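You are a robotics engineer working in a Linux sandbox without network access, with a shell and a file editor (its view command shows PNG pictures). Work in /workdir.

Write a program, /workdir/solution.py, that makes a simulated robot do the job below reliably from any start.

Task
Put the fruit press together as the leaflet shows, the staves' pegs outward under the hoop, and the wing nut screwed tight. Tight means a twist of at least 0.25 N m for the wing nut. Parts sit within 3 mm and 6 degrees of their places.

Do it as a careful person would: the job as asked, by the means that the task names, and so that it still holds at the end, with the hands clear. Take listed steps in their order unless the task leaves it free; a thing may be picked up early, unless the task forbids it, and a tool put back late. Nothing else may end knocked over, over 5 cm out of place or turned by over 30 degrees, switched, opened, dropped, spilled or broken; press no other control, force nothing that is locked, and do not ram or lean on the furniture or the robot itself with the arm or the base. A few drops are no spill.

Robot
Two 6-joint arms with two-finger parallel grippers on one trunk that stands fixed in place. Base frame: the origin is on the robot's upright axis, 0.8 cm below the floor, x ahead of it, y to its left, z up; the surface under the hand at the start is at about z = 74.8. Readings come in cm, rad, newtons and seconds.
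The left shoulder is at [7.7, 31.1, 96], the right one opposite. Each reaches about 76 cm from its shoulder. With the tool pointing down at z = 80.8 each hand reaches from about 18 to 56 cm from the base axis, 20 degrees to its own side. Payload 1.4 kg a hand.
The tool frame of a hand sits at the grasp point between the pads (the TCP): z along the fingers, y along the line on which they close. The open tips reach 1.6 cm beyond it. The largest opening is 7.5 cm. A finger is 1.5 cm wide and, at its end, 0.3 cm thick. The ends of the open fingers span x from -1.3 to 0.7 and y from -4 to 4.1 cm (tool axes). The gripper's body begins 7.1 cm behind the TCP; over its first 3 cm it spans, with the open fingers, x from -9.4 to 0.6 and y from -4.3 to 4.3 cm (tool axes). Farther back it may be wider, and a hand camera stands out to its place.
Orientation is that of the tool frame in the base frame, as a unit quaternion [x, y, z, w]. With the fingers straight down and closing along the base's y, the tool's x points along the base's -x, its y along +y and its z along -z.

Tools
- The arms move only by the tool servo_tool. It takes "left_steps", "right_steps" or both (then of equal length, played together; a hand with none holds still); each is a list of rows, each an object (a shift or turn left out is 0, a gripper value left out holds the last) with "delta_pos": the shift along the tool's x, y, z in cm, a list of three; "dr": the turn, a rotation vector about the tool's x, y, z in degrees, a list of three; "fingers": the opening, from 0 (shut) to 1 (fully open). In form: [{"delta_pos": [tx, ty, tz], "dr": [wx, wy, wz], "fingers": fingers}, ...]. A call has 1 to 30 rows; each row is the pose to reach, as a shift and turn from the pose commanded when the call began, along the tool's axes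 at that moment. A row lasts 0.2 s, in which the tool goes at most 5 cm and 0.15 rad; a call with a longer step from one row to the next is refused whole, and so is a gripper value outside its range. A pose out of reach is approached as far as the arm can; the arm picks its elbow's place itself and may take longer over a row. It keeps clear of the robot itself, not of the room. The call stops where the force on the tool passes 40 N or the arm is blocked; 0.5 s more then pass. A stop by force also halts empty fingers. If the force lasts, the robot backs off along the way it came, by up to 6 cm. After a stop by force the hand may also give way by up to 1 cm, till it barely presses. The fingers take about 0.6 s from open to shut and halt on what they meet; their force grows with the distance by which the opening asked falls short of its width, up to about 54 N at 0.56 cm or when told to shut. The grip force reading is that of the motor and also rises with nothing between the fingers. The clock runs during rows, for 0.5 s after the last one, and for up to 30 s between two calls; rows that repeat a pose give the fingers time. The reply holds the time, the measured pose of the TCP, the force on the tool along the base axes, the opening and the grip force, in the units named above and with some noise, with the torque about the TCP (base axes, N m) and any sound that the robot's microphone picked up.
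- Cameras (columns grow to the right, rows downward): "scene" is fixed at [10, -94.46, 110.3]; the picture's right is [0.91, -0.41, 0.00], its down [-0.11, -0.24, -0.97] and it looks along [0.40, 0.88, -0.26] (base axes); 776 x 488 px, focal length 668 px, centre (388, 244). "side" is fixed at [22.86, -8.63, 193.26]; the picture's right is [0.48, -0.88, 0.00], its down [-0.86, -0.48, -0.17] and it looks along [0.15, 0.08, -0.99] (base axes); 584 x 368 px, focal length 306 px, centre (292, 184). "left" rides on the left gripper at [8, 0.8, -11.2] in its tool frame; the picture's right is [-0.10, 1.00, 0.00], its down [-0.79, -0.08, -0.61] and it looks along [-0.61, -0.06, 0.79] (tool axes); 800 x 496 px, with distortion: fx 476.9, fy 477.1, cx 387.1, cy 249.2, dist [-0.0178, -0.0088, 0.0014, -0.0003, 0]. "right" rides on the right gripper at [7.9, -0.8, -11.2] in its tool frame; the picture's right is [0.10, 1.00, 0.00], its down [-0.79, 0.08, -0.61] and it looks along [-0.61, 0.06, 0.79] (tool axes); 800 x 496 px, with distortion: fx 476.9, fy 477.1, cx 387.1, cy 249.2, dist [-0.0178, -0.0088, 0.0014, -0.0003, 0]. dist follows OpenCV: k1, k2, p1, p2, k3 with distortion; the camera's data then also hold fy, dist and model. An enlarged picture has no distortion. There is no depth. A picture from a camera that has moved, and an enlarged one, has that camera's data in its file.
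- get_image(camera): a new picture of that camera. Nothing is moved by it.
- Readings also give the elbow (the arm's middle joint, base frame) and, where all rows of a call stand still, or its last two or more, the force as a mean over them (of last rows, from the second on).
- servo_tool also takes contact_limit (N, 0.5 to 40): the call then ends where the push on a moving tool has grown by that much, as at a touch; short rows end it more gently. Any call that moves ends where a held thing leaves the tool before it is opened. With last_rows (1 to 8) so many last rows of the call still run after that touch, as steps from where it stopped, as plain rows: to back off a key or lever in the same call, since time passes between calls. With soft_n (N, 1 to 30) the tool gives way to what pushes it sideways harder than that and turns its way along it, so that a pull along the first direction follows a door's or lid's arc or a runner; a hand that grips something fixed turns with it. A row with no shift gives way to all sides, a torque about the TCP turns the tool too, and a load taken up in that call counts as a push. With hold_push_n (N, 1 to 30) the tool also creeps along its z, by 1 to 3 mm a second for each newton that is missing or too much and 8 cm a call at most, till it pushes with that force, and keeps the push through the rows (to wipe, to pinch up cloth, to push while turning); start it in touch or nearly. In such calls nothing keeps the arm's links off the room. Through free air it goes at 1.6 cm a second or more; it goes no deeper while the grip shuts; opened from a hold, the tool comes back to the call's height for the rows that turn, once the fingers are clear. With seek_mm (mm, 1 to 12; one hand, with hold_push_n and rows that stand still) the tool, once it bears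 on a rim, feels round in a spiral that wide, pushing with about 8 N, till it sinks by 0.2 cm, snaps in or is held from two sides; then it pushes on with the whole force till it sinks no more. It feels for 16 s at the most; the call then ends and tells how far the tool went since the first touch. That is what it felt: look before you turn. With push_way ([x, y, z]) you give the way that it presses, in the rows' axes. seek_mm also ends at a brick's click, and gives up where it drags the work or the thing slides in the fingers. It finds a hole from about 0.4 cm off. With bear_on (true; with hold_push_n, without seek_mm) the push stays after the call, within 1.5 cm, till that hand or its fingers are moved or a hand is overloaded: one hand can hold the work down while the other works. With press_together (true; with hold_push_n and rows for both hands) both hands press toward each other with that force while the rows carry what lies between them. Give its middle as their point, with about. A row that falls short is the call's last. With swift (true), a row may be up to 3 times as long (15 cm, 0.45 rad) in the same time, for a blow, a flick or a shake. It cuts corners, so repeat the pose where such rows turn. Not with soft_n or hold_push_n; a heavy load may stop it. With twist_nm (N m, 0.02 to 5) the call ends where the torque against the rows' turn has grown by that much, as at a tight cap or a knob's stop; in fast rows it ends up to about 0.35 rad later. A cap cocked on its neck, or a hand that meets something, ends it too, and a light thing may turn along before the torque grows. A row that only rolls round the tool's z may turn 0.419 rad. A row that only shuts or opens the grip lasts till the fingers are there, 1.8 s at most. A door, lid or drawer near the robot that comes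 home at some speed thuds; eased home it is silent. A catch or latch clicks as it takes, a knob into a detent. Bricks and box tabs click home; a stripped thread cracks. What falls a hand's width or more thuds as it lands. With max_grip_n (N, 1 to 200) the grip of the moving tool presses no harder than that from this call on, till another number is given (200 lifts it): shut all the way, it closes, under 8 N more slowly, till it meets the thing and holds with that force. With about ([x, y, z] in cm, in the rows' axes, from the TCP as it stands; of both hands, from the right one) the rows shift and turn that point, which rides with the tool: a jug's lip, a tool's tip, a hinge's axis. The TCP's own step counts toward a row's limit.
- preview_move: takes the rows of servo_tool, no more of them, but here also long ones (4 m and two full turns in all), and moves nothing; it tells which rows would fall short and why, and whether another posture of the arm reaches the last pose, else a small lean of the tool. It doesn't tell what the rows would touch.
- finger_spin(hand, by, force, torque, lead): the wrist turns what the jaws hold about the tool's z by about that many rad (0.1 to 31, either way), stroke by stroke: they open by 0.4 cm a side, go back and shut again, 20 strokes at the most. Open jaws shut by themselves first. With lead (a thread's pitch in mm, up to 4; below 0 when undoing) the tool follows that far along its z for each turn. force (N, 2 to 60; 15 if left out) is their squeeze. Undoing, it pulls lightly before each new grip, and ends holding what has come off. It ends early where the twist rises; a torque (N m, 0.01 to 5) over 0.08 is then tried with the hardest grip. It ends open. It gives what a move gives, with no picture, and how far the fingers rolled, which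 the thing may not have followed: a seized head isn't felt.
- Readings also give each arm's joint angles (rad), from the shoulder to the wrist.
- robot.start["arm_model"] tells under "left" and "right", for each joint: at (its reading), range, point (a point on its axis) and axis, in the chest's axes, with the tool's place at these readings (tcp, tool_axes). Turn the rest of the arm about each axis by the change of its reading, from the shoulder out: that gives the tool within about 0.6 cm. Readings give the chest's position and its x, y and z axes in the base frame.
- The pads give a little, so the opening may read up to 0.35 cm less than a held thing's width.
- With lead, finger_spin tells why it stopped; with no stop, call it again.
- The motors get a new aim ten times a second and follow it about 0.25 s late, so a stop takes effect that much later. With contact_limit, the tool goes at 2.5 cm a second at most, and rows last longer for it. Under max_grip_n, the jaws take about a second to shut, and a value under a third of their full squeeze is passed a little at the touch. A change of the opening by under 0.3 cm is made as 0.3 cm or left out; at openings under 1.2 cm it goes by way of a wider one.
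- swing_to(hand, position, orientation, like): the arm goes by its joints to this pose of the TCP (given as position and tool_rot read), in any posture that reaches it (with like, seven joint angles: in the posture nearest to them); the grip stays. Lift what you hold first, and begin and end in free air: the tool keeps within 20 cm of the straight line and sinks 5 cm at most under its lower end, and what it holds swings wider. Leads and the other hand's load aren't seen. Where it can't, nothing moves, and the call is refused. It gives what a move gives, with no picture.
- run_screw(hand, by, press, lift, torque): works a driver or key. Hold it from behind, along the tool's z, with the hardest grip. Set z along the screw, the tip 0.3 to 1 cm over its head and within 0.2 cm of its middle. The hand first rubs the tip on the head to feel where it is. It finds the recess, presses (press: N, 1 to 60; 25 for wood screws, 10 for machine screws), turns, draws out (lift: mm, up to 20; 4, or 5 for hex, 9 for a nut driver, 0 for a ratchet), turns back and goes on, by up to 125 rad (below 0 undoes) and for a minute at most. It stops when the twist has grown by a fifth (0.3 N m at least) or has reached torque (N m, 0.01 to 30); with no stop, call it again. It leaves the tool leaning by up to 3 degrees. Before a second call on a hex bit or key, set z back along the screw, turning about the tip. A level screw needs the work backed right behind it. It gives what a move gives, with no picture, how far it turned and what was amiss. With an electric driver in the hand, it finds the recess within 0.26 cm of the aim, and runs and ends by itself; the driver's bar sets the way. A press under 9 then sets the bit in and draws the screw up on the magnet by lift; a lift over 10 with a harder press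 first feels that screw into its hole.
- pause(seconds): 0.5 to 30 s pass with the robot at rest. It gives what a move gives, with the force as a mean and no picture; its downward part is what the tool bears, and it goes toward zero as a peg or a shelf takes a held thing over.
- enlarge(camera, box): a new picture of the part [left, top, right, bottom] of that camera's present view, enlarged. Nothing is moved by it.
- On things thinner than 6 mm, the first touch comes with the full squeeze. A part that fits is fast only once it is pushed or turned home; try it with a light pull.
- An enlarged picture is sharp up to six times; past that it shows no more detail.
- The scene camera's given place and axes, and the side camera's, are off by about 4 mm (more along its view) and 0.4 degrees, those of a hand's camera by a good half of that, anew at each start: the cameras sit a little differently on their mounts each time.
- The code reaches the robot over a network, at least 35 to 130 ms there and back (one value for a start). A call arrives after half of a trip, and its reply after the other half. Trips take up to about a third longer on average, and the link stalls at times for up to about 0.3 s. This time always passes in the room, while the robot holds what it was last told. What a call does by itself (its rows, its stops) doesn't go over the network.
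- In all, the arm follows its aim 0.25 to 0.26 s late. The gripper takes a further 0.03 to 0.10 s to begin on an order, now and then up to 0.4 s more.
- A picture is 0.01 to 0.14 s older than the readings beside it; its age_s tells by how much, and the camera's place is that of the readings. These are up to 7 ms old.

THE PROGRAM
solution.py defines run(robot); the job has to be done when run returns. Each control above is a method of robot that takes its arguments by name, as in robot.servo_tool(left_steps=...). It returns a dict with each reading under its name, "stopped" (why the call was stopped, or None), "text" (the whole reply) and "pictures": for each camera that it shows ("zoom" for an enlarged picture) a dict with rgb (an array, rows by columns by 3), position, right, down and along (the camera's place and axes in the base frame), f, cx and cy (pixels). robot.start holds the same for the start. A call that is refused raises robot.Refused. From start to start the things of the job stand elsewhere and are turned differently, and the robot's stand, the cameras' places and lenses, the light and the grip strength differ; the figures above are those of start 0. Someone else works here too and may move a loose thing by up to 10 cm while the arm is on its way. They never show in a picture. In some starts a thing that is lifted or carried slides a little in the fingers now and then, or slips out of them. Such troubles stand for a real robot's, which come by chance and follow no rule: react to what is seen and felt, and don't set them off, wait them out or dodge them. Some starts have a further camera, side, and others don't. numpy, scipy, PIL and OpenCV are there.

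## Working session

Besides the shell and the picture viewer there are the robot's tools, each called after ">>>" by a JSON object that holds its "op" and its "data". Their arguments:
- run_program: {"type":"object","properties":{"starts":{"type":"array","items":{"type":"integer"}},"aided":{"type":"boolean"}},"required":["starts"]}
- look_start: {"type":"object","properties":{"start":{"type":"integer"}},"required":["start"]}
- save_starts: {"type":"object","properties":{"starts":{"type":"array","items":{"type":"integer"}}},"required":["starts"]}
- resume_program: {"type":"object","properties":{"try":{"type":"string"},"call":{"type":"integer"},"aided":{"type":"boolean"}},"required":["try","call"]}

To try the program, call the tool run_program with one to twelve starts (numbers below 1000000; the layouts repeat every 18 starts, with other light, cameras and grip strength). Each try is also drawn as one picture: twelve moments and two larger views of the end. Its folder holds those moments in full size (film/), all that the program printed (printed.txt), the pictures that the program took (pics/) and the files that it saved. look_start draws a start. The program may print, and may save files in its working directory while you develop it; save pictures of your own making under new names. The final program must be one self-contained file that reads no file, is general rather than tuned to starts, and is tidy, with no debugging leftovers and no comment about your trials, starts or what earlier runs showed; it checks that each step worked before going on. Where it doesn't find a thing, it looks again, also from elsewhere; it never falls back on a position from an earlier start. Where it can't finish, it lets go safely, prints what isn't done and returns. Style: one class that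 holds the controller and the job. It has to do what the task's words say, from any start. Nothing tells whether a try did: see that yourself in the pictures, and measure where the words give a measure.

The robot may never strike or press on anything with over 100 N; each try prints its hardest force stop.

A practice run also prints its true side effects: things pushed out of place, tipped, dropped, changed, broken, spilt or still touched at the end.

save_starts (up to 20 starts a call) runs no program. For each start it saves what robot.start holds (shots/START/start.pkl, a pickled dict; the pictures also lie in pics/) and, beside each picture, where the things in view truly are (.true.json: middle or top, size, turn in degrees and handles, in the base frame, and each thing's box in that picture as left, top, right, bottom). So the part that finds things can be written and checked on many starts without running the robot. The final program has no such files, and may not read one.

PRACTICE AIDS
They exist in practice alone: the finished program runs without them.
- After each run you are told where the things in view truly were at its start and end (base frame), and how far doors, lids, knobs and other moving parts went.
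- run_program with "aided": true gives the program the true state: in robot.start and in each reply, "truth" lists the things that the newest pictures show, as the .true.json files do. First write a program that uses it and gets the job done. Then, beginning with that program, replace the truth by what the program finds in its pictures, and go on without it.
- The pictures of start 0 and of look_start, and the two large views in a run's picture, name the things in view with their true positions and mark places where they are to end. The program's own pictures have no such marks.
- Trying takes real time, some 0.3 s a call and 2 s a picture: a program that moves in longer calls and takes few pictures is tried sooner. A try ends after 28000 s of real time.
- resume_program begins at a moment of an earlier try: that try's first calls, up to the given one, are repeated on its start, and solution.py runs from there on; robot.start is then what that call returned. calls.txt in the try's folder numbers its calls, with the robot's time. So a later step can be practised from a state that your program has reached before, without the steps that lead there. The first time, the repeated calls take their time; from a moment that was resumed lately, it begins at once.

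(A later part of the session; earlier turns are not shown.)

View /workdir/tmp/a.jpg

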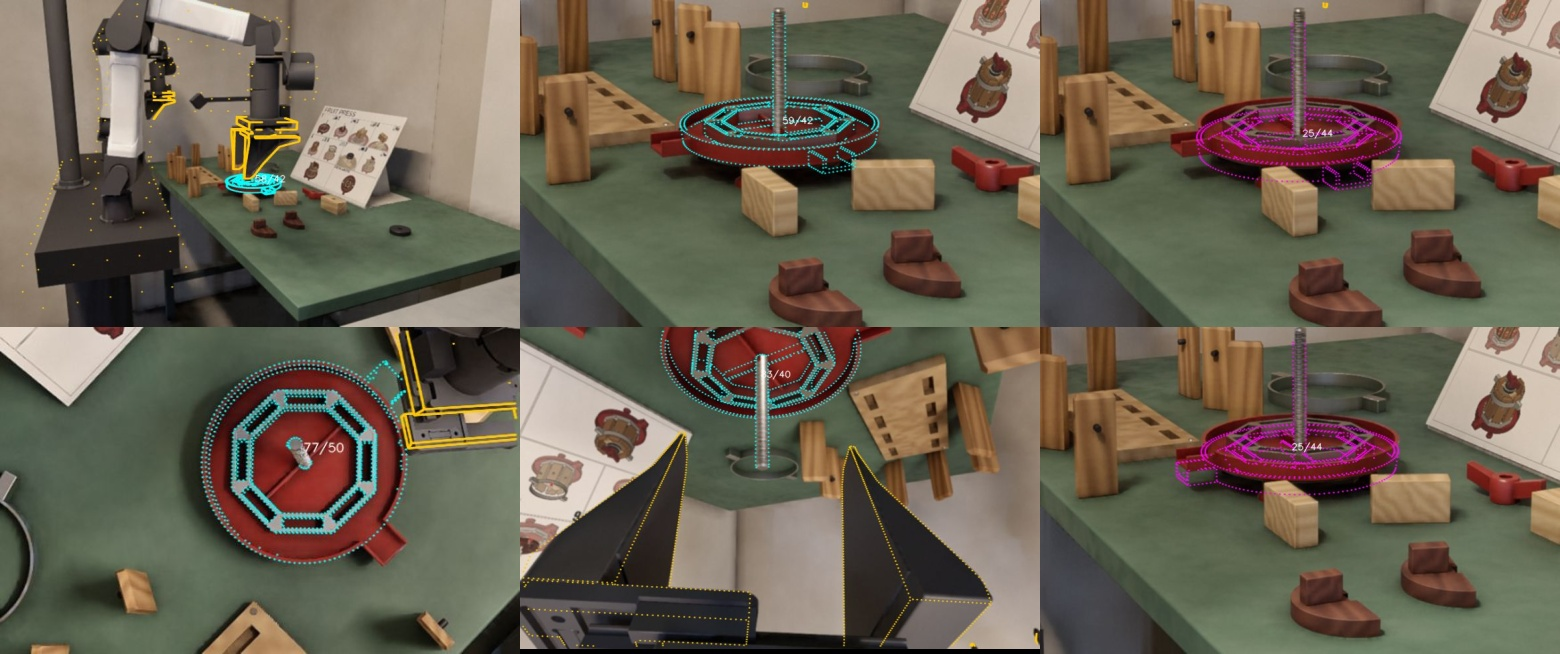

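```bash
cd /workdir; ls src; wc -l src/*; cat src/h_find.py
```

```text
a_head.py
b_mesh.py
c_parts.py
d_vision.py
e_arm.py
f_state.py
g_motion.py
h_find.py
i_plan.py
j_hands.py
k_job.py
z_run.py
   116 src/a_head.py
    95 src/b_mesh.py
   168 src/c_parts.py
   372 src/d_vision.py
   349 src/e_arm.py
   224 src/f_state.py
   213 src/g_motion.py
   272 src/h_find.py
   110 src/i_plan.py
   366 src/j_hands.py
   353 src/k_job.py
     3 src/z_run.py
  2641 total
    # ------------------------------------------------------------ finding

    def prepare(self, views, *left_out):
        """Draws into views all that is known, so that a search attends to the rest."""
        known = [thing for thing in self.known()
                 if not among(thing, left_out) and not among(thing.parent, left_out)]
        for view in views:
            view.drawing = render(view, view.robot + known, blank(view))

    def laden(self, kind):
        """A kind as it now looks: the pan with the parts that ride in it."""
        riders = [part for part in self.things if part.parent is self.pan and not part.lost]
        return altered(kind, riders=riders) if kind is PAN else kind

    def likely_poses(self, kind, views, stances, count):
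        """Where the colours in prepared views speak for a kind, in one of some stances."""
        top = np.nanmin([np.max([apply(stance, kind.outline)[:, 2] for stance in stances]) + 1, 16])
        volume = volume_of(kind.stuff, views, self.table > -12, top)
        return guesses_for(kind, volume, stances, count)

    def guesses(self, kind, views, frames, spread):
        """Fits of a kind that begin at some frames, each to the views that show it best."""
        guesses = []
        for frame in frames:
            near = [guess.views for guess in guesses if apart(guess.pose, frame)[0] < 3]
            near.append(best_views(SimpleNamespace(kind=kind, pose=frame), views, 5))
            guesses.append(try_out(self.laden(kind), frame, near[0], np.diag(spread)))
        return sorted(guesses, key=lambda guess: -guess.merit)

    def search(self, kind, views, anyhow=False):
        """Looks in views for the lost things of a kind, upright on the table or lying anyhow."""
        lost = [thing for thing in self.of_kind(kind) if thing.lost]
        if not lost:
            return
        self.prepare(views)
        wanted, stances = len(lost), turned_round(kind.rests[:None if anyhow else 1], kind.size)
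        guesses = self.guesses(kind, views, self.likely_poses(kind, views, stances, 3 * wanted + 6),
                               [0.7, 0.7, 0.3, 0.02, 0.02, min(0.25, 1.2 / kind.size)])
        if anyhow:
            hunches = [thing.pose @ turn(angle) for thing in lost if thing.parent
                       for angle in circle(16 if among(kind, (DRILLED, HOOP, NUT)) else 2)]
            guesses += self.guesses(kind, views, hunches, 1.5 * DROP + SHIFT * (0, 0, 0, 0, 0, 3))
            frames = self.likely_poses(kind, views, ANYHOW, 3 * wanted + 20)
            frames += [thing.pose for thing in lost]
            guesses += [altered(guess, merit=0.85 * guess.merit)
                        for guess in self.guesses(kind, views, frames, [0.6] * 3 + [0.15] * 3)]
        for guess in sorted(guesses, key=lambda guess: -guess.merit):
            self.note("  guess", kind.name, guess.pose[:3, 3].round(1), round(heading(guess.pose[:, 0]) / DEG), guess.pose[2, :3].round(1), round(guess.support, 2), round(guess.merit, 2), guess.spread[3, 3], level=2) if lost and guess.support > 0.45 else None  # DEV
            if lost and 0.38 < guess.support < 0.7 and self.has_room(guess):
                rivals = [try_around(guess.kind, guess.pose, guess.views, guess.spread)]
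                rivals += [try_out(guess.kind, rivals[0].pose @ flip, guess.views, guess.spread)
                           for flip in FLIPS if anyhow]
                guess = max(rivals, key=lambda rival: rival.merit)
                self.note("  guess better", kind.name, guess.pose[:3, 3].round(1), round(heading(guess.pose[:, 0]) / DEG), guess.pose[2, :3].round(1), round(guess.support, 2), round(guess.merit, 2), level=2)  # DEV
            if lost and guess.support > FOUND and guess.merit > 0.08 and self.has_room(guess):
                thing = lost.pop(np.argmin([apart(thing.pose, guess.pose)[0] for thing in lost]))
                distance, angle = apart(thing.pose, guess.pose)
                thing.lost, thing.peg = False, min(thing.peg, 1) * np.cos(angle) * (distance < 1)
                self.attach(thing, self.pan if self.in_pan(guess) else None, guess.pose,
                            guess.spread.diagonal() / 2)
                thing.support = guess.support, guess.merit  # DEV
        if len(lost) < wanted:
            self.refresh()
            self.search(kind, views, anyhow)

    def doubled(self, thing):
        return any(other is not thing and not other.lost and apart(thing.pose, other.pose)[0] < 1.8
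                   for other in self.of_kind(thing.kind))

    def has_room(self, guess):
        others = self.scenery(*self.arms)
        sunk = apply(guess.pose, guess.kind.outline)[:, 2].min() < -0.8
        return not (sunk or self.doubled(guess) or any(overlaps(guess, other) for other in others))

    def turns_of(self, thing, views, count):
        """Fits of a thing turned to some directions, beginning with its present one."""
        self.prepare(views, thing)
        views = best_views(thing, views, 8 // count + 5)
        spread = np.diag([0.3, 0.3, 0.2, 0.02, 0.02, 0.15])
        return [try_out(self.laden(thing.kind), thing.pose @ turn(angle), views, spread)
                for angle in circle(count)]

    def check_spout(self, views):
        """Tells from views which way the pan's spout points."""
        pan, best = self.pan, max(self.turns_of(self.pan, views, 16), key=lambda guess: guess.merit)
        pan.local = pan.local @ turn(heading((inverse(pan.pose) @ best.pose)[:, 0]))
        self.loosen(pan, [0, 0, 0, 0, 0, 0.05])
        self.refresh()

    def check_peg(self, stave, views):
        """Weighs up on which side views show a stave's peg, and corrects its pose if need be."""
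        own, other = self.turns_of(stave, views, 2)
        stave.peg = min(stave.peg, 1) + own.peg - other.peg
        self.note("  peg", round(own.peg, 2), round(other.peg, 2), round(stave.peg, 2), level=int(stave.peg > 0))  # DEV
        if stave.peg < 0:
            stave.local, stave.peg = stave.local @ turn(np.pi), -stave.peg
            self.refresh()

    def find_fingers(self, arm, view):
        """Learns from the fingers' outline how a camera sits on its hand."""
        edges = visible_edges(view, self.draw(view), arm)
        keep = ~edges.own.all(1) & (edges.points[:, 2] > -4.6)
        fit = self.match(view, arm, altered(edges, **{
            key: getattr(edges, key)[keep] for key in ("points", "across", "stuffs", "own")}))
        self.note("  fingers", arm.name, round(fit.support, 2), arm.camera.local[:3, 3].round(2), level=2)  # DEV
        if fit.support > FOUND:
            self.learn(fit)

    def find_pan(self, view):
        """Finds the pan in a view, however far off it was thought to be. Tells if it is known."""
        pan = self.pan
        self.observe(view)
        if not pan.lost and (not pan.fit or pan.fit.support > 0.65):
            return True
        self.prepare([view], pan)
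        frames = self.likely_poses(PAN, [view], turned_round(PAN.rests, 5), 9)
        guesses = self.guesses(PAN, [view], frames, [1, 1, 0.7, 0.05, 0.05, 0.25])[:2]
        guesses = [try_around(guess.kind, guess.pose, [view], guess.spread) for guess in guesses]
        guess = max(guesses, key=lambda guess: guess.merit, default=None)
        self.note("  pan guess", guess and (guess.pose[:3, 3].round(1), round(guess.support, 2)), pan.pose[:3, 3].round(1))  # DEV
        if guess and guess.support > FOUND:
            if pan.lost:
                place = pose(guess.pose[:3, 3] * (1, 1, 0))
                self.attach(pan, None, place, [3, 3, 0.01, 0.001, 0.001, 0])
                pan.lost = False
            self.take_over(view, guess.pose)
            self.observe(view)
        return not pan.lost

    def take_over(self, view, frame):
        """Learns that a view shows the pan at frame: the camera is off, or the pan has moved."""
        pan, rough = self.pan, np.diag([4.0] * 3 + [0] * 3)
        step = np.r_[frame[:3, 3] - pan.pose[:3, 3], 0, 0, 0]
        doubt, _ = self.against(pan, view.camera)
        if step @ np.linalg.solve(np.eye(6) + rough @ doubt, rough @ step) > 12:
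            self.loosen(pan, [5, 5, 0, 0, 0, 0])
        pan.local = pan.local @ turn((heading((inverse(pan.pose) @ frame)[:, 0]) + np.pi / 8)
                                     % (np.pi / 4) - np.pi / 8)
        self.loosen(pan, [0, 0, 0, 0, 0, 0.15])
        doubt, ties = self.against(pan, view.camera)
        self.learn(SimpleNamespace(information=rough, pull=rough @ step, doubt=doubt, ties=ties))

    def pan_moved(self):
        """Follows the pan with the cameras in the room. Tells whether it has been moved."""
        place = self.pan.pose
        for view in self.from_outside([place[:3, 3]]):
            self.find_pan(view)
        return apart(self.pan.pose, place)[0] > 1.5

    def circle_round(self, arm, point, count):
        """Views of a point from several postures, one after the other."""
        self.park(self.other(arm))
        earlier = []
        for _ in range(count):
            yield self.look(arm, point, earlier)
            earlier.append(arm.joints)

    def sweep(self, arm, earlier=()):
        """Views of an arm's half of the table, each of what the views before it show least."""
        self.park(self.other(arm))
        spots = SPOTS + 4 * UP
        ahead, aside, _ = np.moveaxis(spots - self.middle, -1, 0)
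        wanted = (np.abs(ahead + 2) < 24) & (np.abs(arm.side * aside + 30) < 30)
        wanted = 4.0 * wanted * (spots[..., 0] > 16)
        for _ in range(12):
            self.prepare(earlier)
            wanted = np.maximum(wanted - sum(in_sight(view, spots)[1] for view in earlier), 0)
            lack = ndimage.gaussian_filter(wanted ** 2, 6 / CELL, mode="constant")
            if lack.max() < 0.5:
                break
            spot = spots.reshape(-1, 3)[lack.argmax()]
            wanted -= 0.5 * (length(spots - spot) < 8)
            earlier = [self.look(arm, spot + self.chance.uniform(-2, 2, 3), [arm.joints])]
            self.note("  sweep", arm.name, spot[:2].round(), lack.max().round(1), level=2)  # DEV
            yield from earlier

    def from_outside(self, points):
        """Views of points by the cameras that stand in the room."""
        for name in sorted(self.cameras.keys() - {arm.name for arm in self.arms}):
            yield from filter(None, (self.close_up(name, point, 32) for point in points))

    def observed(self, views):
        result = []
        for view in views:
            self.observe(view)
            result.append(view)
        return result

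    def review(self, views):
        """Goes over views again, for the sake of the things that were found in them."""
        now = self.reply
        for view in views:
            self.read(view.reply)
            self.observe(view)
        self.read(now)

    def overview(self):
        for arm in self.arms:
            self.park(arm)
        return self.observed(self.from_outside([self.middle + (0, y, 4) for y in (0, -32, 32)]))

    def survey(self):
        """Learns the arms' errors on the pan, then finds all other things."""
        pan, start = self.pan, self.robot.start["pictures"]
        for arm in self.arms:
            self.find_fingers(arm, self.view_of(arm.name, start[arm.name]))
        first = (self.view_of(name, start[name]) for name in ("scene", "side") if name in start)
        if not any(map(self.find_pan, itertools.chain(first, *map(self.sweep, self.arms)))):
            raise Stuck("the pan can't be found")
        self.middle, views = pan.pose[:3, 3], []
        self.space = self.middle + FIRST_SPACE
        for arm in self.arms[::-1]:
            for view in self.circle_round(arm, apply(pan.pose, UP * 4), 5):
                if self.pan_moved():
                    views.clear()
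                self.find_fingers(arm, view)
                self.find_pan(view)
                if not views:
                    self.check_spout([view])
                views.append(view)
        for arm in self.arms:
            views += self.observed(self.sweep(arm, views))
        views += self.overview()
        self.check_spout(views)
        self.review(views)
        self.prepare(views)
        self.table = table_top(views)
        self.keep("survey", views)  # DEV
        for kind in (RACK, LEAFLET, STAVE, DRILLED, BLOCK, PLATE, HOOP, DISC, NUT, RACK):
            self.search(kind, views)
        self.review(views)
        for stave in self.of_kind(STAVE):
            self.check_peg(stave, views)
        edges = SPOTS[0, self.table[cell_of(self.middle)[0]] > -1, 1]
        self.space[0, 1:] = min(self.space[0, 1], *edges), -0.4
        self.space[1, 1] = max(self.space[1, 1], *edges)

    def find_lost(self):
        """Finds the parts that aren't where they were thought. Tells whether there were any."""
        parts = [thing for thing in self.things if len(thing.kind.grips.gaps)]
        for part in parts:
            steady = part.parent is None or part.parent is self.pan and not self.pan.unseen
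            part.lost |= steady and (part.unseen > 1 + bool(part.parent) or self.doubled(part))
        lost = [part for part in parts if part.lost]
        for part in lost:
            if part.lost:
                self.find_again(part)
        return bool(lost)

    def find_again(self, thing):
        """Looks for a lost part around its last place, then from elsewhere and all over."""
        kind, arm = thing.kind, self.nearer_arm(thing.pose)
        point, views = thing.pose[:3, 3] * (1, 1, 0.3), []
        self.note("LOOK FOR", kind.name, point.round(), thing.unseen, level=0)  # DEV
        tours = [self.circle_round(arm, point, 3), self.circle_round(self.other(arm), point, 2)]
        for tour in tours * bool(point.any()) + [self.sweep(arm), self.sweep(self.other(arm))]:
            views += self.observed(tour) + self.observed(self.from_outside([point]))
            self.keep("look", views)  # DEV
            sought = [part for part in self.of_kind(kind) if part.lost]
            self.search(kind, views, anyhow=kind is not PAN)
            for part in sought:
                if not part.lost:
                    self.review(best_views(part, views, 4))
                    if kind is STAVE:
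                        self.check_peg(part, views)
                    elif kind is PAN:
                        self.check_spout(views)
            if not thing.lost:
                self.note("  found", thing.pose[:3, 3].round(1), thing.pose[2, :3].round(2), np.round(thing.support, 2), level=0)  # DEV
                return
        raise Stuck(f"a {kind.name} can't be found")
```

```bash
cd /workdir; cat src/f_state.py
```

```text
class Press:
    """The controller and the job."""

    # ------------------------------------------------------------ what is known

    def __init__(self, robot):
        self.robot, self.reply = robot, robot.start
        self.chance = np.random.default_rng(0)
        self.nodes, self.things, self.cameras = [], [], {}
        self.doubt = np.zeros((0, 0))
        self.chest = pose(robot.start["chest position"], np.array(robot.start["chest axes"]).T)
        self.arms = [self.make_arm("left", -1), self.make_arm("right", 1)]
        for name, picture in robot.start["pictures"].items():
            if name not in self.cameras:
                self.cameras[name] = self.add(raised(camera_pose(picture), -TABLE_HEIGHT), None,
                                              [0.6] * 3 + [0.008] * 3)
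            camera = self.cameras[name]
            camera.table = camera.green = greenest(make_view(picture).image)
        heights = [node.slot.start + 2 for node in self.nodes
                   if node.parent is None and node.local.ndim == 2]
        self.doubt[np.ix_(heights, heights)] += 0.8 ** 2
        self.trunk = SimpleNamespace(pose=self.arms[0].base.local, kind=make_kind(
            "trunk", BLACK, [box(*TRUNK, BLACK)], [block(*np.add(TRUNK, both(1)))], spacing=5))
        for kind in ON_THE_TABLE:
            self.things.append(self.add(np.eye(4), None, np.ones(6), kind=kind, lost=True, fit=None,
                                        unseen=0, fumbled=0, mended=0, peg=0, leeway=0.72))
        self.pan, self.table = self.things[0], np.zeros(CELLS[:2])
        self.middle = (CORNER + CELL * CELLS / 2) * (1, 1, 0)
        self.space = self.middle + FIRST_SPACE
        self.read(robot.start)

    def make_arm(self, name, side):
        """An arm, with the ways in which it may truly stand otherwise than it reads."""
        start = self.robot.start
        chain = make_chain(start["arm_model"][name])
        arm = SimpleNamespace(
            name=name, side=side, chain=chain, joints=chain.at, command=chain.at, in_step=True,
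            gap=-1.0, load=None, links=[], force=np.zeros(3), friction=np.outer((-1, 1), FRICTION),
            base=self.add(raised(self.chest, -TABLE_HEIGHT), None,
                          [0.8, 0.5, 0.5, 0.008, 0.015, 0.008]),
            offsets=self.add(np.zeros(6), None, [0.012] * 3 + [0.045] * 3),
            flex=self.add(np.array([0, 0.04, 0.1, 0.4, 0.5, 0]) * DEG, None,
                          np.array([0.001, 0.04, 0.08, 0.3, 0.4, 0.1]) * DEG),
            play=self.add(np.zeros(6), None, PLAY))
        for link, begin, end, radius in chain.rods:
            span = -0.8 * radius, length(end - begin) + 0.8 * radius
            kind = make_kind("link", BLACK, [lathe([(radius, z) for z in span], 8, BLACK)],
                             [column(radius, span)], spacing=3)
            arm.links.append(SimpleNamespace(kind=kind, link=link,
                                             local=facing(begin, end - begin, (0.3, 0.5, 0.8))))
        mount = inverse(self.reading(start, name)) @ camera_pose(start["pictures"][name])
        arm.camera = self.cameras[name] = self.add(mount, arm, [0.2] * 3 + [0.004] * 3)
        return arm

    def add(self, local, parent, spread, **more):
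        """Adds six unknowns to the filter: a pose against a parent, or a plain vector."""
        first = len(self.doubt)
        node = SimpleNamespace(local=local, parent=parent, slot=slice(first, first + 6), **more)
        self.nodes.append(node)
        self.doubt = np.pad(self.doubt, (0, 6))
        self.loosen(node, spread)
        return node

    def loosen(self, node, spread, about=None):
        """Allows that a node has moved by about so much; it turns about a point of its parent."""
        shifts = np.diag(spread) if about is None else lever(node.local[:3, 3] - about) * spread
        self.doubt[node.slot, node.slot] += shifts @ shifts.T

    def attach(self, thing, parent, frame, spread):
        """Starts afresh on a thing: it is at frame and moves with parent."""
        self.doubt[thing.slot], self.doubt[:, thing.slot] = 0, 0
        thing.parent, thing.unseen = parent, 0
        thing.local = frame if parent is None else inverse(parent.pose) @ frame
        self.loosen(thing, spread)
        self.locate(thing)

    def locate(self, node):
        """Works out a node's pose, and how that depends on the unknowns."""
        frame, node.slopes = np.eye(4), np.zeros((6, len(self.doubt)))
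        if node.parent is not None:
            frame = node.parent.pose
            node.slopes = lever(frame[:3, :3] @ node.local[:3, 3]) @ node.parent.slopes
        node.slopes[:, node.slot] = np.kron(np.eye(2), frame[:3, :3])
        node.pose = frame @ node.local

    def bend(self, arm, joints):
        """By how much the joints truly stand beyond their readings."""
        flex = arm.flex.local * weight_torques(arm.chain, joints)
        return arm.offsets.local + arm.play.local + flex

    def refresh(self):
        for arm in self.arms:
            self.locate(arm.base)
            base, joints = arm.base.pose, arm.joints + self.bend(arm, arm.joints)
            moves = base @ link_moves(arm.chain, joints)
            arm.pose = moves[5] @ arm.chain.tool
            for link in arm.links:
                link.pose = moves[link.link] @ link.local
            by_joint = np.kron(np.eye(2), base[:3, :3]) @ jacobian(arm.chain, joints)
            arm.slopes = lever(arm.pose[:3, 3] - base[:3, 3]) @ arm.base.slopes
            arm.slopes[:, arm.offsets.slot] = arm.slopes[:, arm.play.slot] = by_joint
            arm.slopes[:, arm.flex.slot] = by_joint * weight_torques(arm.chain, arm.joints)
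        for node in [*self.cameras.values(), *self.things]:
            self.locate(node)

    @staticmethod
    def reading(reply, name):
        return pose(reply[name + "_position"],
                    Rotation.from_quat(reply[name + "_tool_rot"]).as_matrix())

    def read(self, reply):
        """Takes over the readings of a reply."""
        self.reply = reply
        for arm in self.arms:
            joints = backward(arm.chain, inverse(self.chest) @ self.reading(reply, arm.name))
            kept, arm.joints = np.exp(-np.abs(joints - arm.joints).max() / 0.6), joints
            arm.play.local = arm.play.local * kept
            self.doubt[arm.play.slot] *= kept
            self.doubt[:, arm.play.slot] *= kept
            self.loosen(arm.play, PLAY * np.sqrt(1 - kept ** 2))
            if abs(reply[arm.name + "_width"] - arm.gap) > 0.015:
                arm.gap = reply[arm.name + "_width"]
                arm.kind = SimpleNamespace(shape=gripper_shape(arm.gap, arm.side), size=15,
                                           blocks=HAND_BLOCKS)
        self.refresh()

    def of_kind(self, kind):
        return [thing for thing in self.things if thing.kind is kind]

    def known(self):
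        """The things whose places are known."""
        return [thing for thing in self.things
                if not thing.lost and not (thing.parent is self.pan and self.pan.lost)]

    def scenery(self, *left_out):
        """All that may stand in the way, the robot included."""
        things = self.known() + [self.trunk]
        things += [body for arm in self.arms if not among(arm, left_out)
                   for body in [arm] + arm.links]
        return [thing for thing in things if not among(thing, left_out)]

    # ------------------------------------------------------------ seeing

    def in_front_of(self, camera, *left_out):
        return self.scenery(camera.parent, *left_out) + [camera.parent] * bool(camera.parent)

    def view_of(self, name, picture):
        view, camera = make_view(picture), self.cameras[name]
        tone = table_tone(view.image, camera.green)
        if tone is not None:
            camera.table = tone
        return self.posed(altered(view, camera=camera, table=camera.table, reply=self.reply))

    def posed(self, view):
        """Notes in a view where its camera and the robot's links are."""
        view.pose = view.camera.pose
        view.robot = [altered(body) for body in self.in_front_of(view.camera, *self.things)]
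        return view

    def picture(self, name):
        return self.view_of(name, self.robot.get_image(camera=name)["pictures"][name])

    def close_up(self, name, point, height):
        """An enlarged view, some cm high, about a point; None where the camera can't see that."""
        whole = self.robot.start["pictures"][name]
        size = np.array(whole["rgb"].shape[1::-1])
        lens = SimpleNamespace(pose=self.cameras[name].pose, f=whole["f"], size=size,
                               centre=np.array([whole["cx"], whole["cy"]]))
        pixel, depth = project(lens, point)
        if depth < 5 or not inside(lens, pixel):
            return None
        half = size * np.clip(height * lens.f / depth / size[1], 1 / 6, 0.9) / 2
        middle = np.clip(pixel, half, size - half)
        window = np.rint(np.r_[middle - half, middle + half]).astype(int).tolist()
        return self.view_of(name, self.robot.enlarge(camera=name, box=window)["pictures"]["zoom"])

    def draw(self, view, *left_out):
        view.pose = view.camera.pose
        return render(view, self.in_front_of(view.camera, *left_out), blank(view))

    def against(self, thing, camera):
        """The doubt about a thing's pose against a camera, and how it is tied to the unknowns."""
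        slopes = thing.slopes - lever(thing.pose[:3, 3] - camera.pose[:3, 3]) @ camera.slopes
        ties = self.doubt @ slopes.T
        return slopes @ ties + np.diag([1e-4] * 3 + [1e-7] * 3), ties

    def match(self, view, thing, edges):
        """Fits a thing's edges in a view, as far off as the filter allows."""
        view.pose = view.camera.pose
        doubt, ties = self.against(thing, view.camera)
        return altered(fit_edges(view, thing.pose, edges, doubt), doubt=doubt, ties=ties)

    def learn(self, fit):
        """The filter's update for a fit."""
        gain = fit.ties @ inverse(np.eye(6) + fit.information @ fit.doubt)
        change, settled = gain @ fit.pull, gain @ fit.information @ fit.ties.T
        self.doubt -= (settled + settled.T) / 2
        for node in self.nodes:
            step = change[node.slot]
            node.local = nudged(node.local, step) if node.local.ndim == 2 else node.local + step
        self.refresh()

    def observe(self, view, last=None):
        """Learns from all that shows in a view. Each thing gets its fit, or None if hidden."""
        for rough in (True, True, False):
            drawing, fits = self.draw(view), []
            shown = [(thing, visible_edges(view, drawing, thing)) for thing in self.known()]
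            shown.sort(key=lambda pair: (pair[0] is last, -len(pair[1].points)))
            before = self.doubt.copy()
            for thing, edges in shown:
                thing.fit = self.match(view, thing, edges) if len(edges.points) > 20 else None
                if thing.fit and thing.fit.support > FOUND:
                    self.learn(thing.fit)
                    fits.append(length(thing.fit.step[:3]) + 4 * length(thing.fit.step[3:]))
            if not rough or max(fits, default=0) < 0.5:
                break
            self.doubt += 0.15 * (before - self.doubt)
        for thing, _ in shown:
            if thing.fit and thing.fit.weight > 0.15:
                thing.unseen = thing.unseen + 1 if thing.fit.support < 0.3 else 0
        self.posed(view)
        self.note("   fits", [(t.kind.name[:3], round(float(t.fit.support), 2), round(float(t.fit.weight), 2)) for t, _ in shown if t.fit and t.parent is None and (t is self.pan or t.fit.support < 0.5)], level=3)  # DEV
        self.debug(view)  # DEV
```

```bash
cd /workdir; cat src/g_motion.py; cat tmp/t.py; ls runs | tail -22; ls runs/066_start287 | head -20
```

```text
    # ------------------------------------------------------------ moving

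    def postures(self, arm, tools):
        """The joint readings at which the tool truly has these poses."""
        joints = backward(arm.chain, inverse(arm.base.pose) @ tools)
        return joints - self.bend(arm, joints - arm.offsets.local)

    def tools(self, arm, joints):
        return arm.base.pose @ forward(arm.chain, joints + self.bend(arm, joints))

    def bodies(self, arm, joints):
        """An arm's hand and links as they stand in a posture."""
        moves = arm.base.pose @ link_moves(arm.chain, joints + self.bend(arm, joints))
        links = [altered(link, pose=moves[link.link] @ link.local) for link in arm.links]
        return [altered(arm, pose=moves[5] @ arm.chain.tool), *links]

    def clearance(self, arm, joints, gap, obstacles, carried=None):
        """For each posture, the room around the arm and what it carries (points in tool axes)."""
        middles, radii = arm_balls(arm.chain, joints + self.bend(arm, joints), gap, carried)
        middles = apply(arm.base.pose, middles)
        distances = np.minimum(middles - self.space[0], self.space[1] - middles).min(-1)
        low, high = middles.min((0, 1)), middles.max((0, 1))
        for thing in obstacles:
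            origin, reach = thing.pose[:3, 3], thing.kind.size + 4
            if length(np.clip(origin, low, high) - origin) < reach + 4:
                near = length(middles - origin) < reach + radii
                if near.any():
                    distances[near] = np.minimum(distances[near], distance_to(
                        thing.kind.blocks, apply(inverse(thing.pose), middles[near])))
        return (distances - radii).min(1)

    def room(self, arm, joints, gap=None):
        """The clearance of an arm with its load at these postures."""
        carried = apply(arm.load.local, arm.load.kind.outline) if arm.load else None
        return self.clearance(arm, joints, gap or arm.gap, self.scenery(arm, arm.load), carried)

    def play(self, arm, commands, gap=None, **options):
        """Sends joint commands as rows. Tells whether the arm did them all."""
        for first in range(0, len(commands), 20):
            chunk = commands[first:first + 20]
            steps = inverse(forward(arm.chain, arm.command)) @ forward(arm.chain, chunk)
            rows = [{"delta_pos": step[:3, 3].tolist(), "dr": (rotvec(step[:3, :3]) / DEG).tolist()}
                    for step in steps]
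            if gap is not None:
                rows[0]["fingers"] = float(np.clip(gap / FULL_GAP, 0, 1))
            self.read(self.robot.servo_tool(**{arm.name + "_steps": rows}, **options))
            arm.command = chunk[-1]
            self.trace(arm, chunk)  # DEV
            if self.reply["stopped"] or "out of reach" in self.reply["text"]:
                self.note("STOPPED", self.reply["stopped"], [l for l in self.reply["text"].splitlines() if "reach" in l], arm.joints.round(2), level=0)  # DEV
                for each in self.arms:
                    each.command, each.in_step = each.joints, False
                return False
        return True

    def sag(self, arm, joints):
        """What the command has to add so that the arm bears its load and exerts its force."""
        torques = np.zeros_like(joints) + 0.01 * arm.force @ jacobian(arm.chain, arm.joints)[:3]
        if arm.load:
            weight = 5, arm.load.kind.mass, apply(arm.chain.tool, arm.load.local[:3, 3])
            torques -= weight_torques(arm.chain, joints, [weight])
        return torques / STIFFNESS

    def follow(self, arm, path, pace=1.0, rest=2, free=True, **options):
        """Goes through postures, with each joint's command ahead by its friction.

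        The friction is learnt from where moves through free air end.
        """
        path = np.vstack([arm.joints, path])
        fine = along(path, np.linspace(0, len(path) - 1, 24 * len(path)))
        sag = self.sag(arm, fine)
        leads = [np.clip(arm.command - arm.joints - sag[0], *arm.friction)]
        for step in np.diff(fine, axis=0):
            leads.append(np.clip(leads[-1] + 15 * step, *arm.friction))
        commands = np.vstack([arm.command, fine + sag + leads])
        commands = np.clip(commands, *(arm.chain.limits + (0.005, -0.005)).T)
        done = self.play(arm, paced(arm.chain, commands, pace, rest), **options)
        if done and free and rest:
            short = np.clip(fine[-1] - arm.joints, -0.01, 0.01)
            arm.friction += 0.2 * (leads[-1] == arm.friction) * short
            arm.in_step &= np.abs(fine[-1] - arm.joints).max() < 0.04
        self.note("   follow", arm.name, ((arm.joints - fine[-1]) * 1000).round(0), (leads[-1] * 1000).round(0), (arm.pose - self.tools(arm, fine[-1]))[:3, 3].round(2), level=3)  # DEV
        return done

    def line(self, arm, *tools):
        """The postures along straight lines from where the tool is through these poses."""
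        return self.postures(arm, straight([arm.pose, *tools]))

    def get_in_step(self, arm):
        """After a stop the commanded pose isn't known; a swing in free air sets it anew."""
        if not arm.in_step:
            joints = arm.joints + self.sag(arm, arm.joints)
            self.note('swing', arm.name)  # DEV
            target = self.chest @ forward(arm.chain, joints)
            try:
                self.read(self.robot.swing_to(
                    hand=arm.name, position=target[:3, 3].tolist(),
                    orientation=Rotation.from_matrix(target[:3, :3]).as_quat().tolist(),
                    like=self.reply[arm.name + "_joint angles"]))
            except self.robot.Refused as error:
                self.note("swing refused", error)  # DEV
                return
            arm.command, arm.in_step = joints, not self.reply["stopped"]

    def route(self, arm, goal, gap):
        """A short path to a posture and a gap of the jaws that keeps well clear of all, or None."""
        def room_along(joints):
            return np.hstack([self.room(arm, half.reshape(-1, 6), jaws).reshape(len(half), -1)
                              for half, jaws in zip(np.split(joints, 2, 1), (arm.gap, gap))])

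        ends = np.array([arm.joints, goal])
        low, high = (arm.chain.limits + (0.05, -0.05)).T
        low = np.maximum(low, (-9, -9, 0.6, -9, 0, -9))
        rooms, places = room_along(ends[None])[0], forward(arm.chain, ends)
        lifts = [backward(arm.chain, np.array([raised(place, h) for h in (0, 4, 8, 13, 20)]))
                 for place in places]
        vias = np.array(list(itertools.product(*lifts)))
        shares = np.sin(np.linspace(0.1, np.pi / 2 - 0.1, 32)) ** 2
        for noise in (None, 0, 0.25, 0.2, 0.12, 0.3, 0.12, 0.06):
            if noise:
                vias = noise * self.chance.normal(size=(30, 2, 6)) * self.chance.random((30, 2, 1))
                vias += best[1:3]
                vias[0] = best[1:3]
            paths = np.array([[ends[0], *np.clip(pair, low, high), goal]
                              for pair in (vias[:1] if noise is None else vias)])
            joints = np.array([part_way(arm.chain, path, shares) for path in paths])
            room, tools = room_along(joints), forward(arm.chain, joints)
            distance, angle = apart(tools[:, :, None], places)
            wanted = np.minimum((0.8 * rooms + 0.15 * (distance + 10 * angle)).min(2), 3)
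            lack = np.maximum(wanted - room, -12 * slack(arm.chain, joints)).max(1, initial=0)
            choice = np.argmin(row_counts(tools).sum(1) + 15 * lack + 30 * lack ** 2)
            best = paths[choice]
            if lack[choice] < (0.01 if noise is None else 0.3):
                break
        self.note("   route", noise, lack[choice].round(2), room[choice].min().round(2), rooms.round(1), level=3)  # DEV
        needed = min(rooms[0], max(rooms[1], -0.5), 1.1) - 0.3
        return best[1:] if room[choice].min() > needed else None

    def travel(self, arm, goal, **options):
        """Goes to a posture through free air. Tells whether the arm has got there."""
        self.get_in_step(arm)
        path = self.route(arm, goal, options.get("gap"))
        done = path is not None and self.follow(arm, path, **options)
        return done and (arm.in_step or apart(arm.pose, self.tools(arm, goal))[0] < 2)

    def approach(self, arm, goal, **options):
        """Travels to a posture, after the other arm has got out of the way."""
        self.park(self.other(arm), self.bodies(arm, goal))
        return self.travel(arm, goal, **options)

    def draw_near(self, arm, goal, least_gap):
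        """Approaches with the jaws as far out of the camera's view as there is room."""
        def room(gap):
            return min(self.clearance(arm, goal[None], gap, self.scenery(*self.arms))[0], 0.6)

        return self.approach(arm, goal, gap=max(np.linspace(FULL_GAP, least_gap, 4), key=room))

    def set_gap(self, arm, gap, rows=3, **options):
        return self.play(arm, np.tile(arm.command, (rows, 1)), gap, **options)

    def relax(self, arm):
        """Takes the strain off an arm, so that it doesn't spring when it lets go."""
        self.play(arm, paced(arm.chain, np.array([arm.command, arm.joints]), 0.5, 0))
        self.loosen(arm.play, arm.play.local)

    def foot(self, arm):
        """The point at the table's level about which an arm swings."""
        return apply(arm.base.pose, arm.chain.points[0]) * (1, 1, 0)

    def nearer_arm(self, frame):
        return min(self.arms, key=lambda arm: length(frame[:3, 3] - self.foot(arm)))

    def other(self, arm):
        return self.arms[arm is self.arms[0]]

    def viewpoints(self, arm, point, distances, slants=(0.2, 0.45, 0.7, 0.95)):
        """Postures in which the hand's camera sees a point past the fingers, and their costs."""
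        tools = np.array([pose(point) @ turn(azimuth) @ turn(np.pi - slant, X) @ pose(-UP * far)
                          for azimuth in circle(16) for slant in slants for far in distances])
        tools = (tools[:, None] @ np.array([turn(roll) for roll in circle(16)])
                 @ turn(-0.27, X) @ inverse(arm.camera.local)).reshape(-1, 4, 4)
        joints = self.postures(arm, tools)
        good = (slack(arm.chain, joints) > 0.08) & (tools[:, 2, 3] > 19) & (tools[:, 0, 3] > 24)
        good &= (joints[:, 1] > -0.9) & (joints[:, 2] < 2.5) & (tools[:, 1, 3] * -arm.side < 58)
        return joints[good], 3 * (1 + tools[good, 2, 2]) + 0.04 * length(tools[good, :3, 3] - point)

    def go_to_best(self, arm, joints, costs, **options):
        """Travels to the cheapest of some postures that has room."""
        joints = joints[np.argsort(costs)[:120]]
        return len(joints) and any(self.travel(arm, goal, **options)
                                   for goal in joints[self.room(arm, joints) > 3][:3])

    def park(self, arm, keep_off=()):
        """Takes an arm aside and up, with its camera on the pan unless it must go farther out."""
        home = pose((30, -44 * arm.side, 34)) @ turn(2.4, Y)
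        joints, _ = self.viewpoints(arm, apply(self.pan.pose, 8 * UP), (45, 53, 61, 69),
                                    (0.5, 0.75, 0.95, 1.1))
        costs = np.r_[apart(self.tools(arm, joints), home)[0] + 4 * np.abs(joints[:, 5]), 45]
        joints = np.vstack([joints, self.postures(arm, home)])
        joints, costs = np.vstack([joints, joints - 0.5 * np.eye(6)[0]]), np.r_[costs, costs + 30]
        costs += 15 * np.maximum(6.5 - self.clearance(arm, joints, arm.gap, keep_off), 0)
        if length(joints[costs < costs.min() + 5] - arm.joints).min() > 0.1:
            self.go_to_best(arm, joints, costs, rest=0)

    def look(self, arm, point, earlier=(), distance=33):
        """A view of a point by a hand's camera, from another posture than the earlier ones."""
        joints, costs = self.viewpoints(arm, point, (distance, distance + 6, distance + 12))
        costs += 0.6 * length(joints - arm.joints)
        for posture in earlier:
            costs += 3 * np.exp(-length(joints - posture) ** 2)
        self.go_to_best(arm, joints, costs, gap=None if arm.load else FULL_GAP)
        return self.picture(arm.name)

from dev import *
import re
VERB[0]=0
folder=sys.argv[1]
R=Exact('runs/'+folder,0); P=Press(R); c0=P.cameras['scene'].pose.copy(); k=[0]
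def dbg(view):
    k[0]+=1
    cam=[k for k,v in P.cameras.items() if v is view.camera][0]
    if cam in('scene',):
        h=P.of_kind(HOOP)[0]
        f=lambda t: '%.2f/%.2f'%(t.fit.support,t.fit.weight) if t.fit and not t.lost else '    -    '
        print(k[0],P.robot.n,cam[:2],'pan',f(P.pan),P.pan.pose[:3,3].round(2),'hoop',f(h),'rack',f(P.things[1]),'lea',f(P.things[2]),(difference(P.cameras['scene'].pose,c0)*[1,1,1,57,57,57]).round(2),(np.sqrt(P.doubt.diagonal()[P.cameras['scene'].slot])*[1,1,1,57,57,57]).round(2))
P.debug=dbg
P.survey()
062_start267
064_start267
065_start272
065_start273
065_start274
065_start275
065_start276
065_start277
065_start278
065_start279
065_start280
065_start281
065_start282
065_start283
066_start284
066_start285
066_start286
066_start287
066_start288
066_start289
066_start294
066_start301
calls.txt
dbg
film
film.png
log.txt
pics
printed.txt
rec.pkl
solution.py
st
trace.pkl
```

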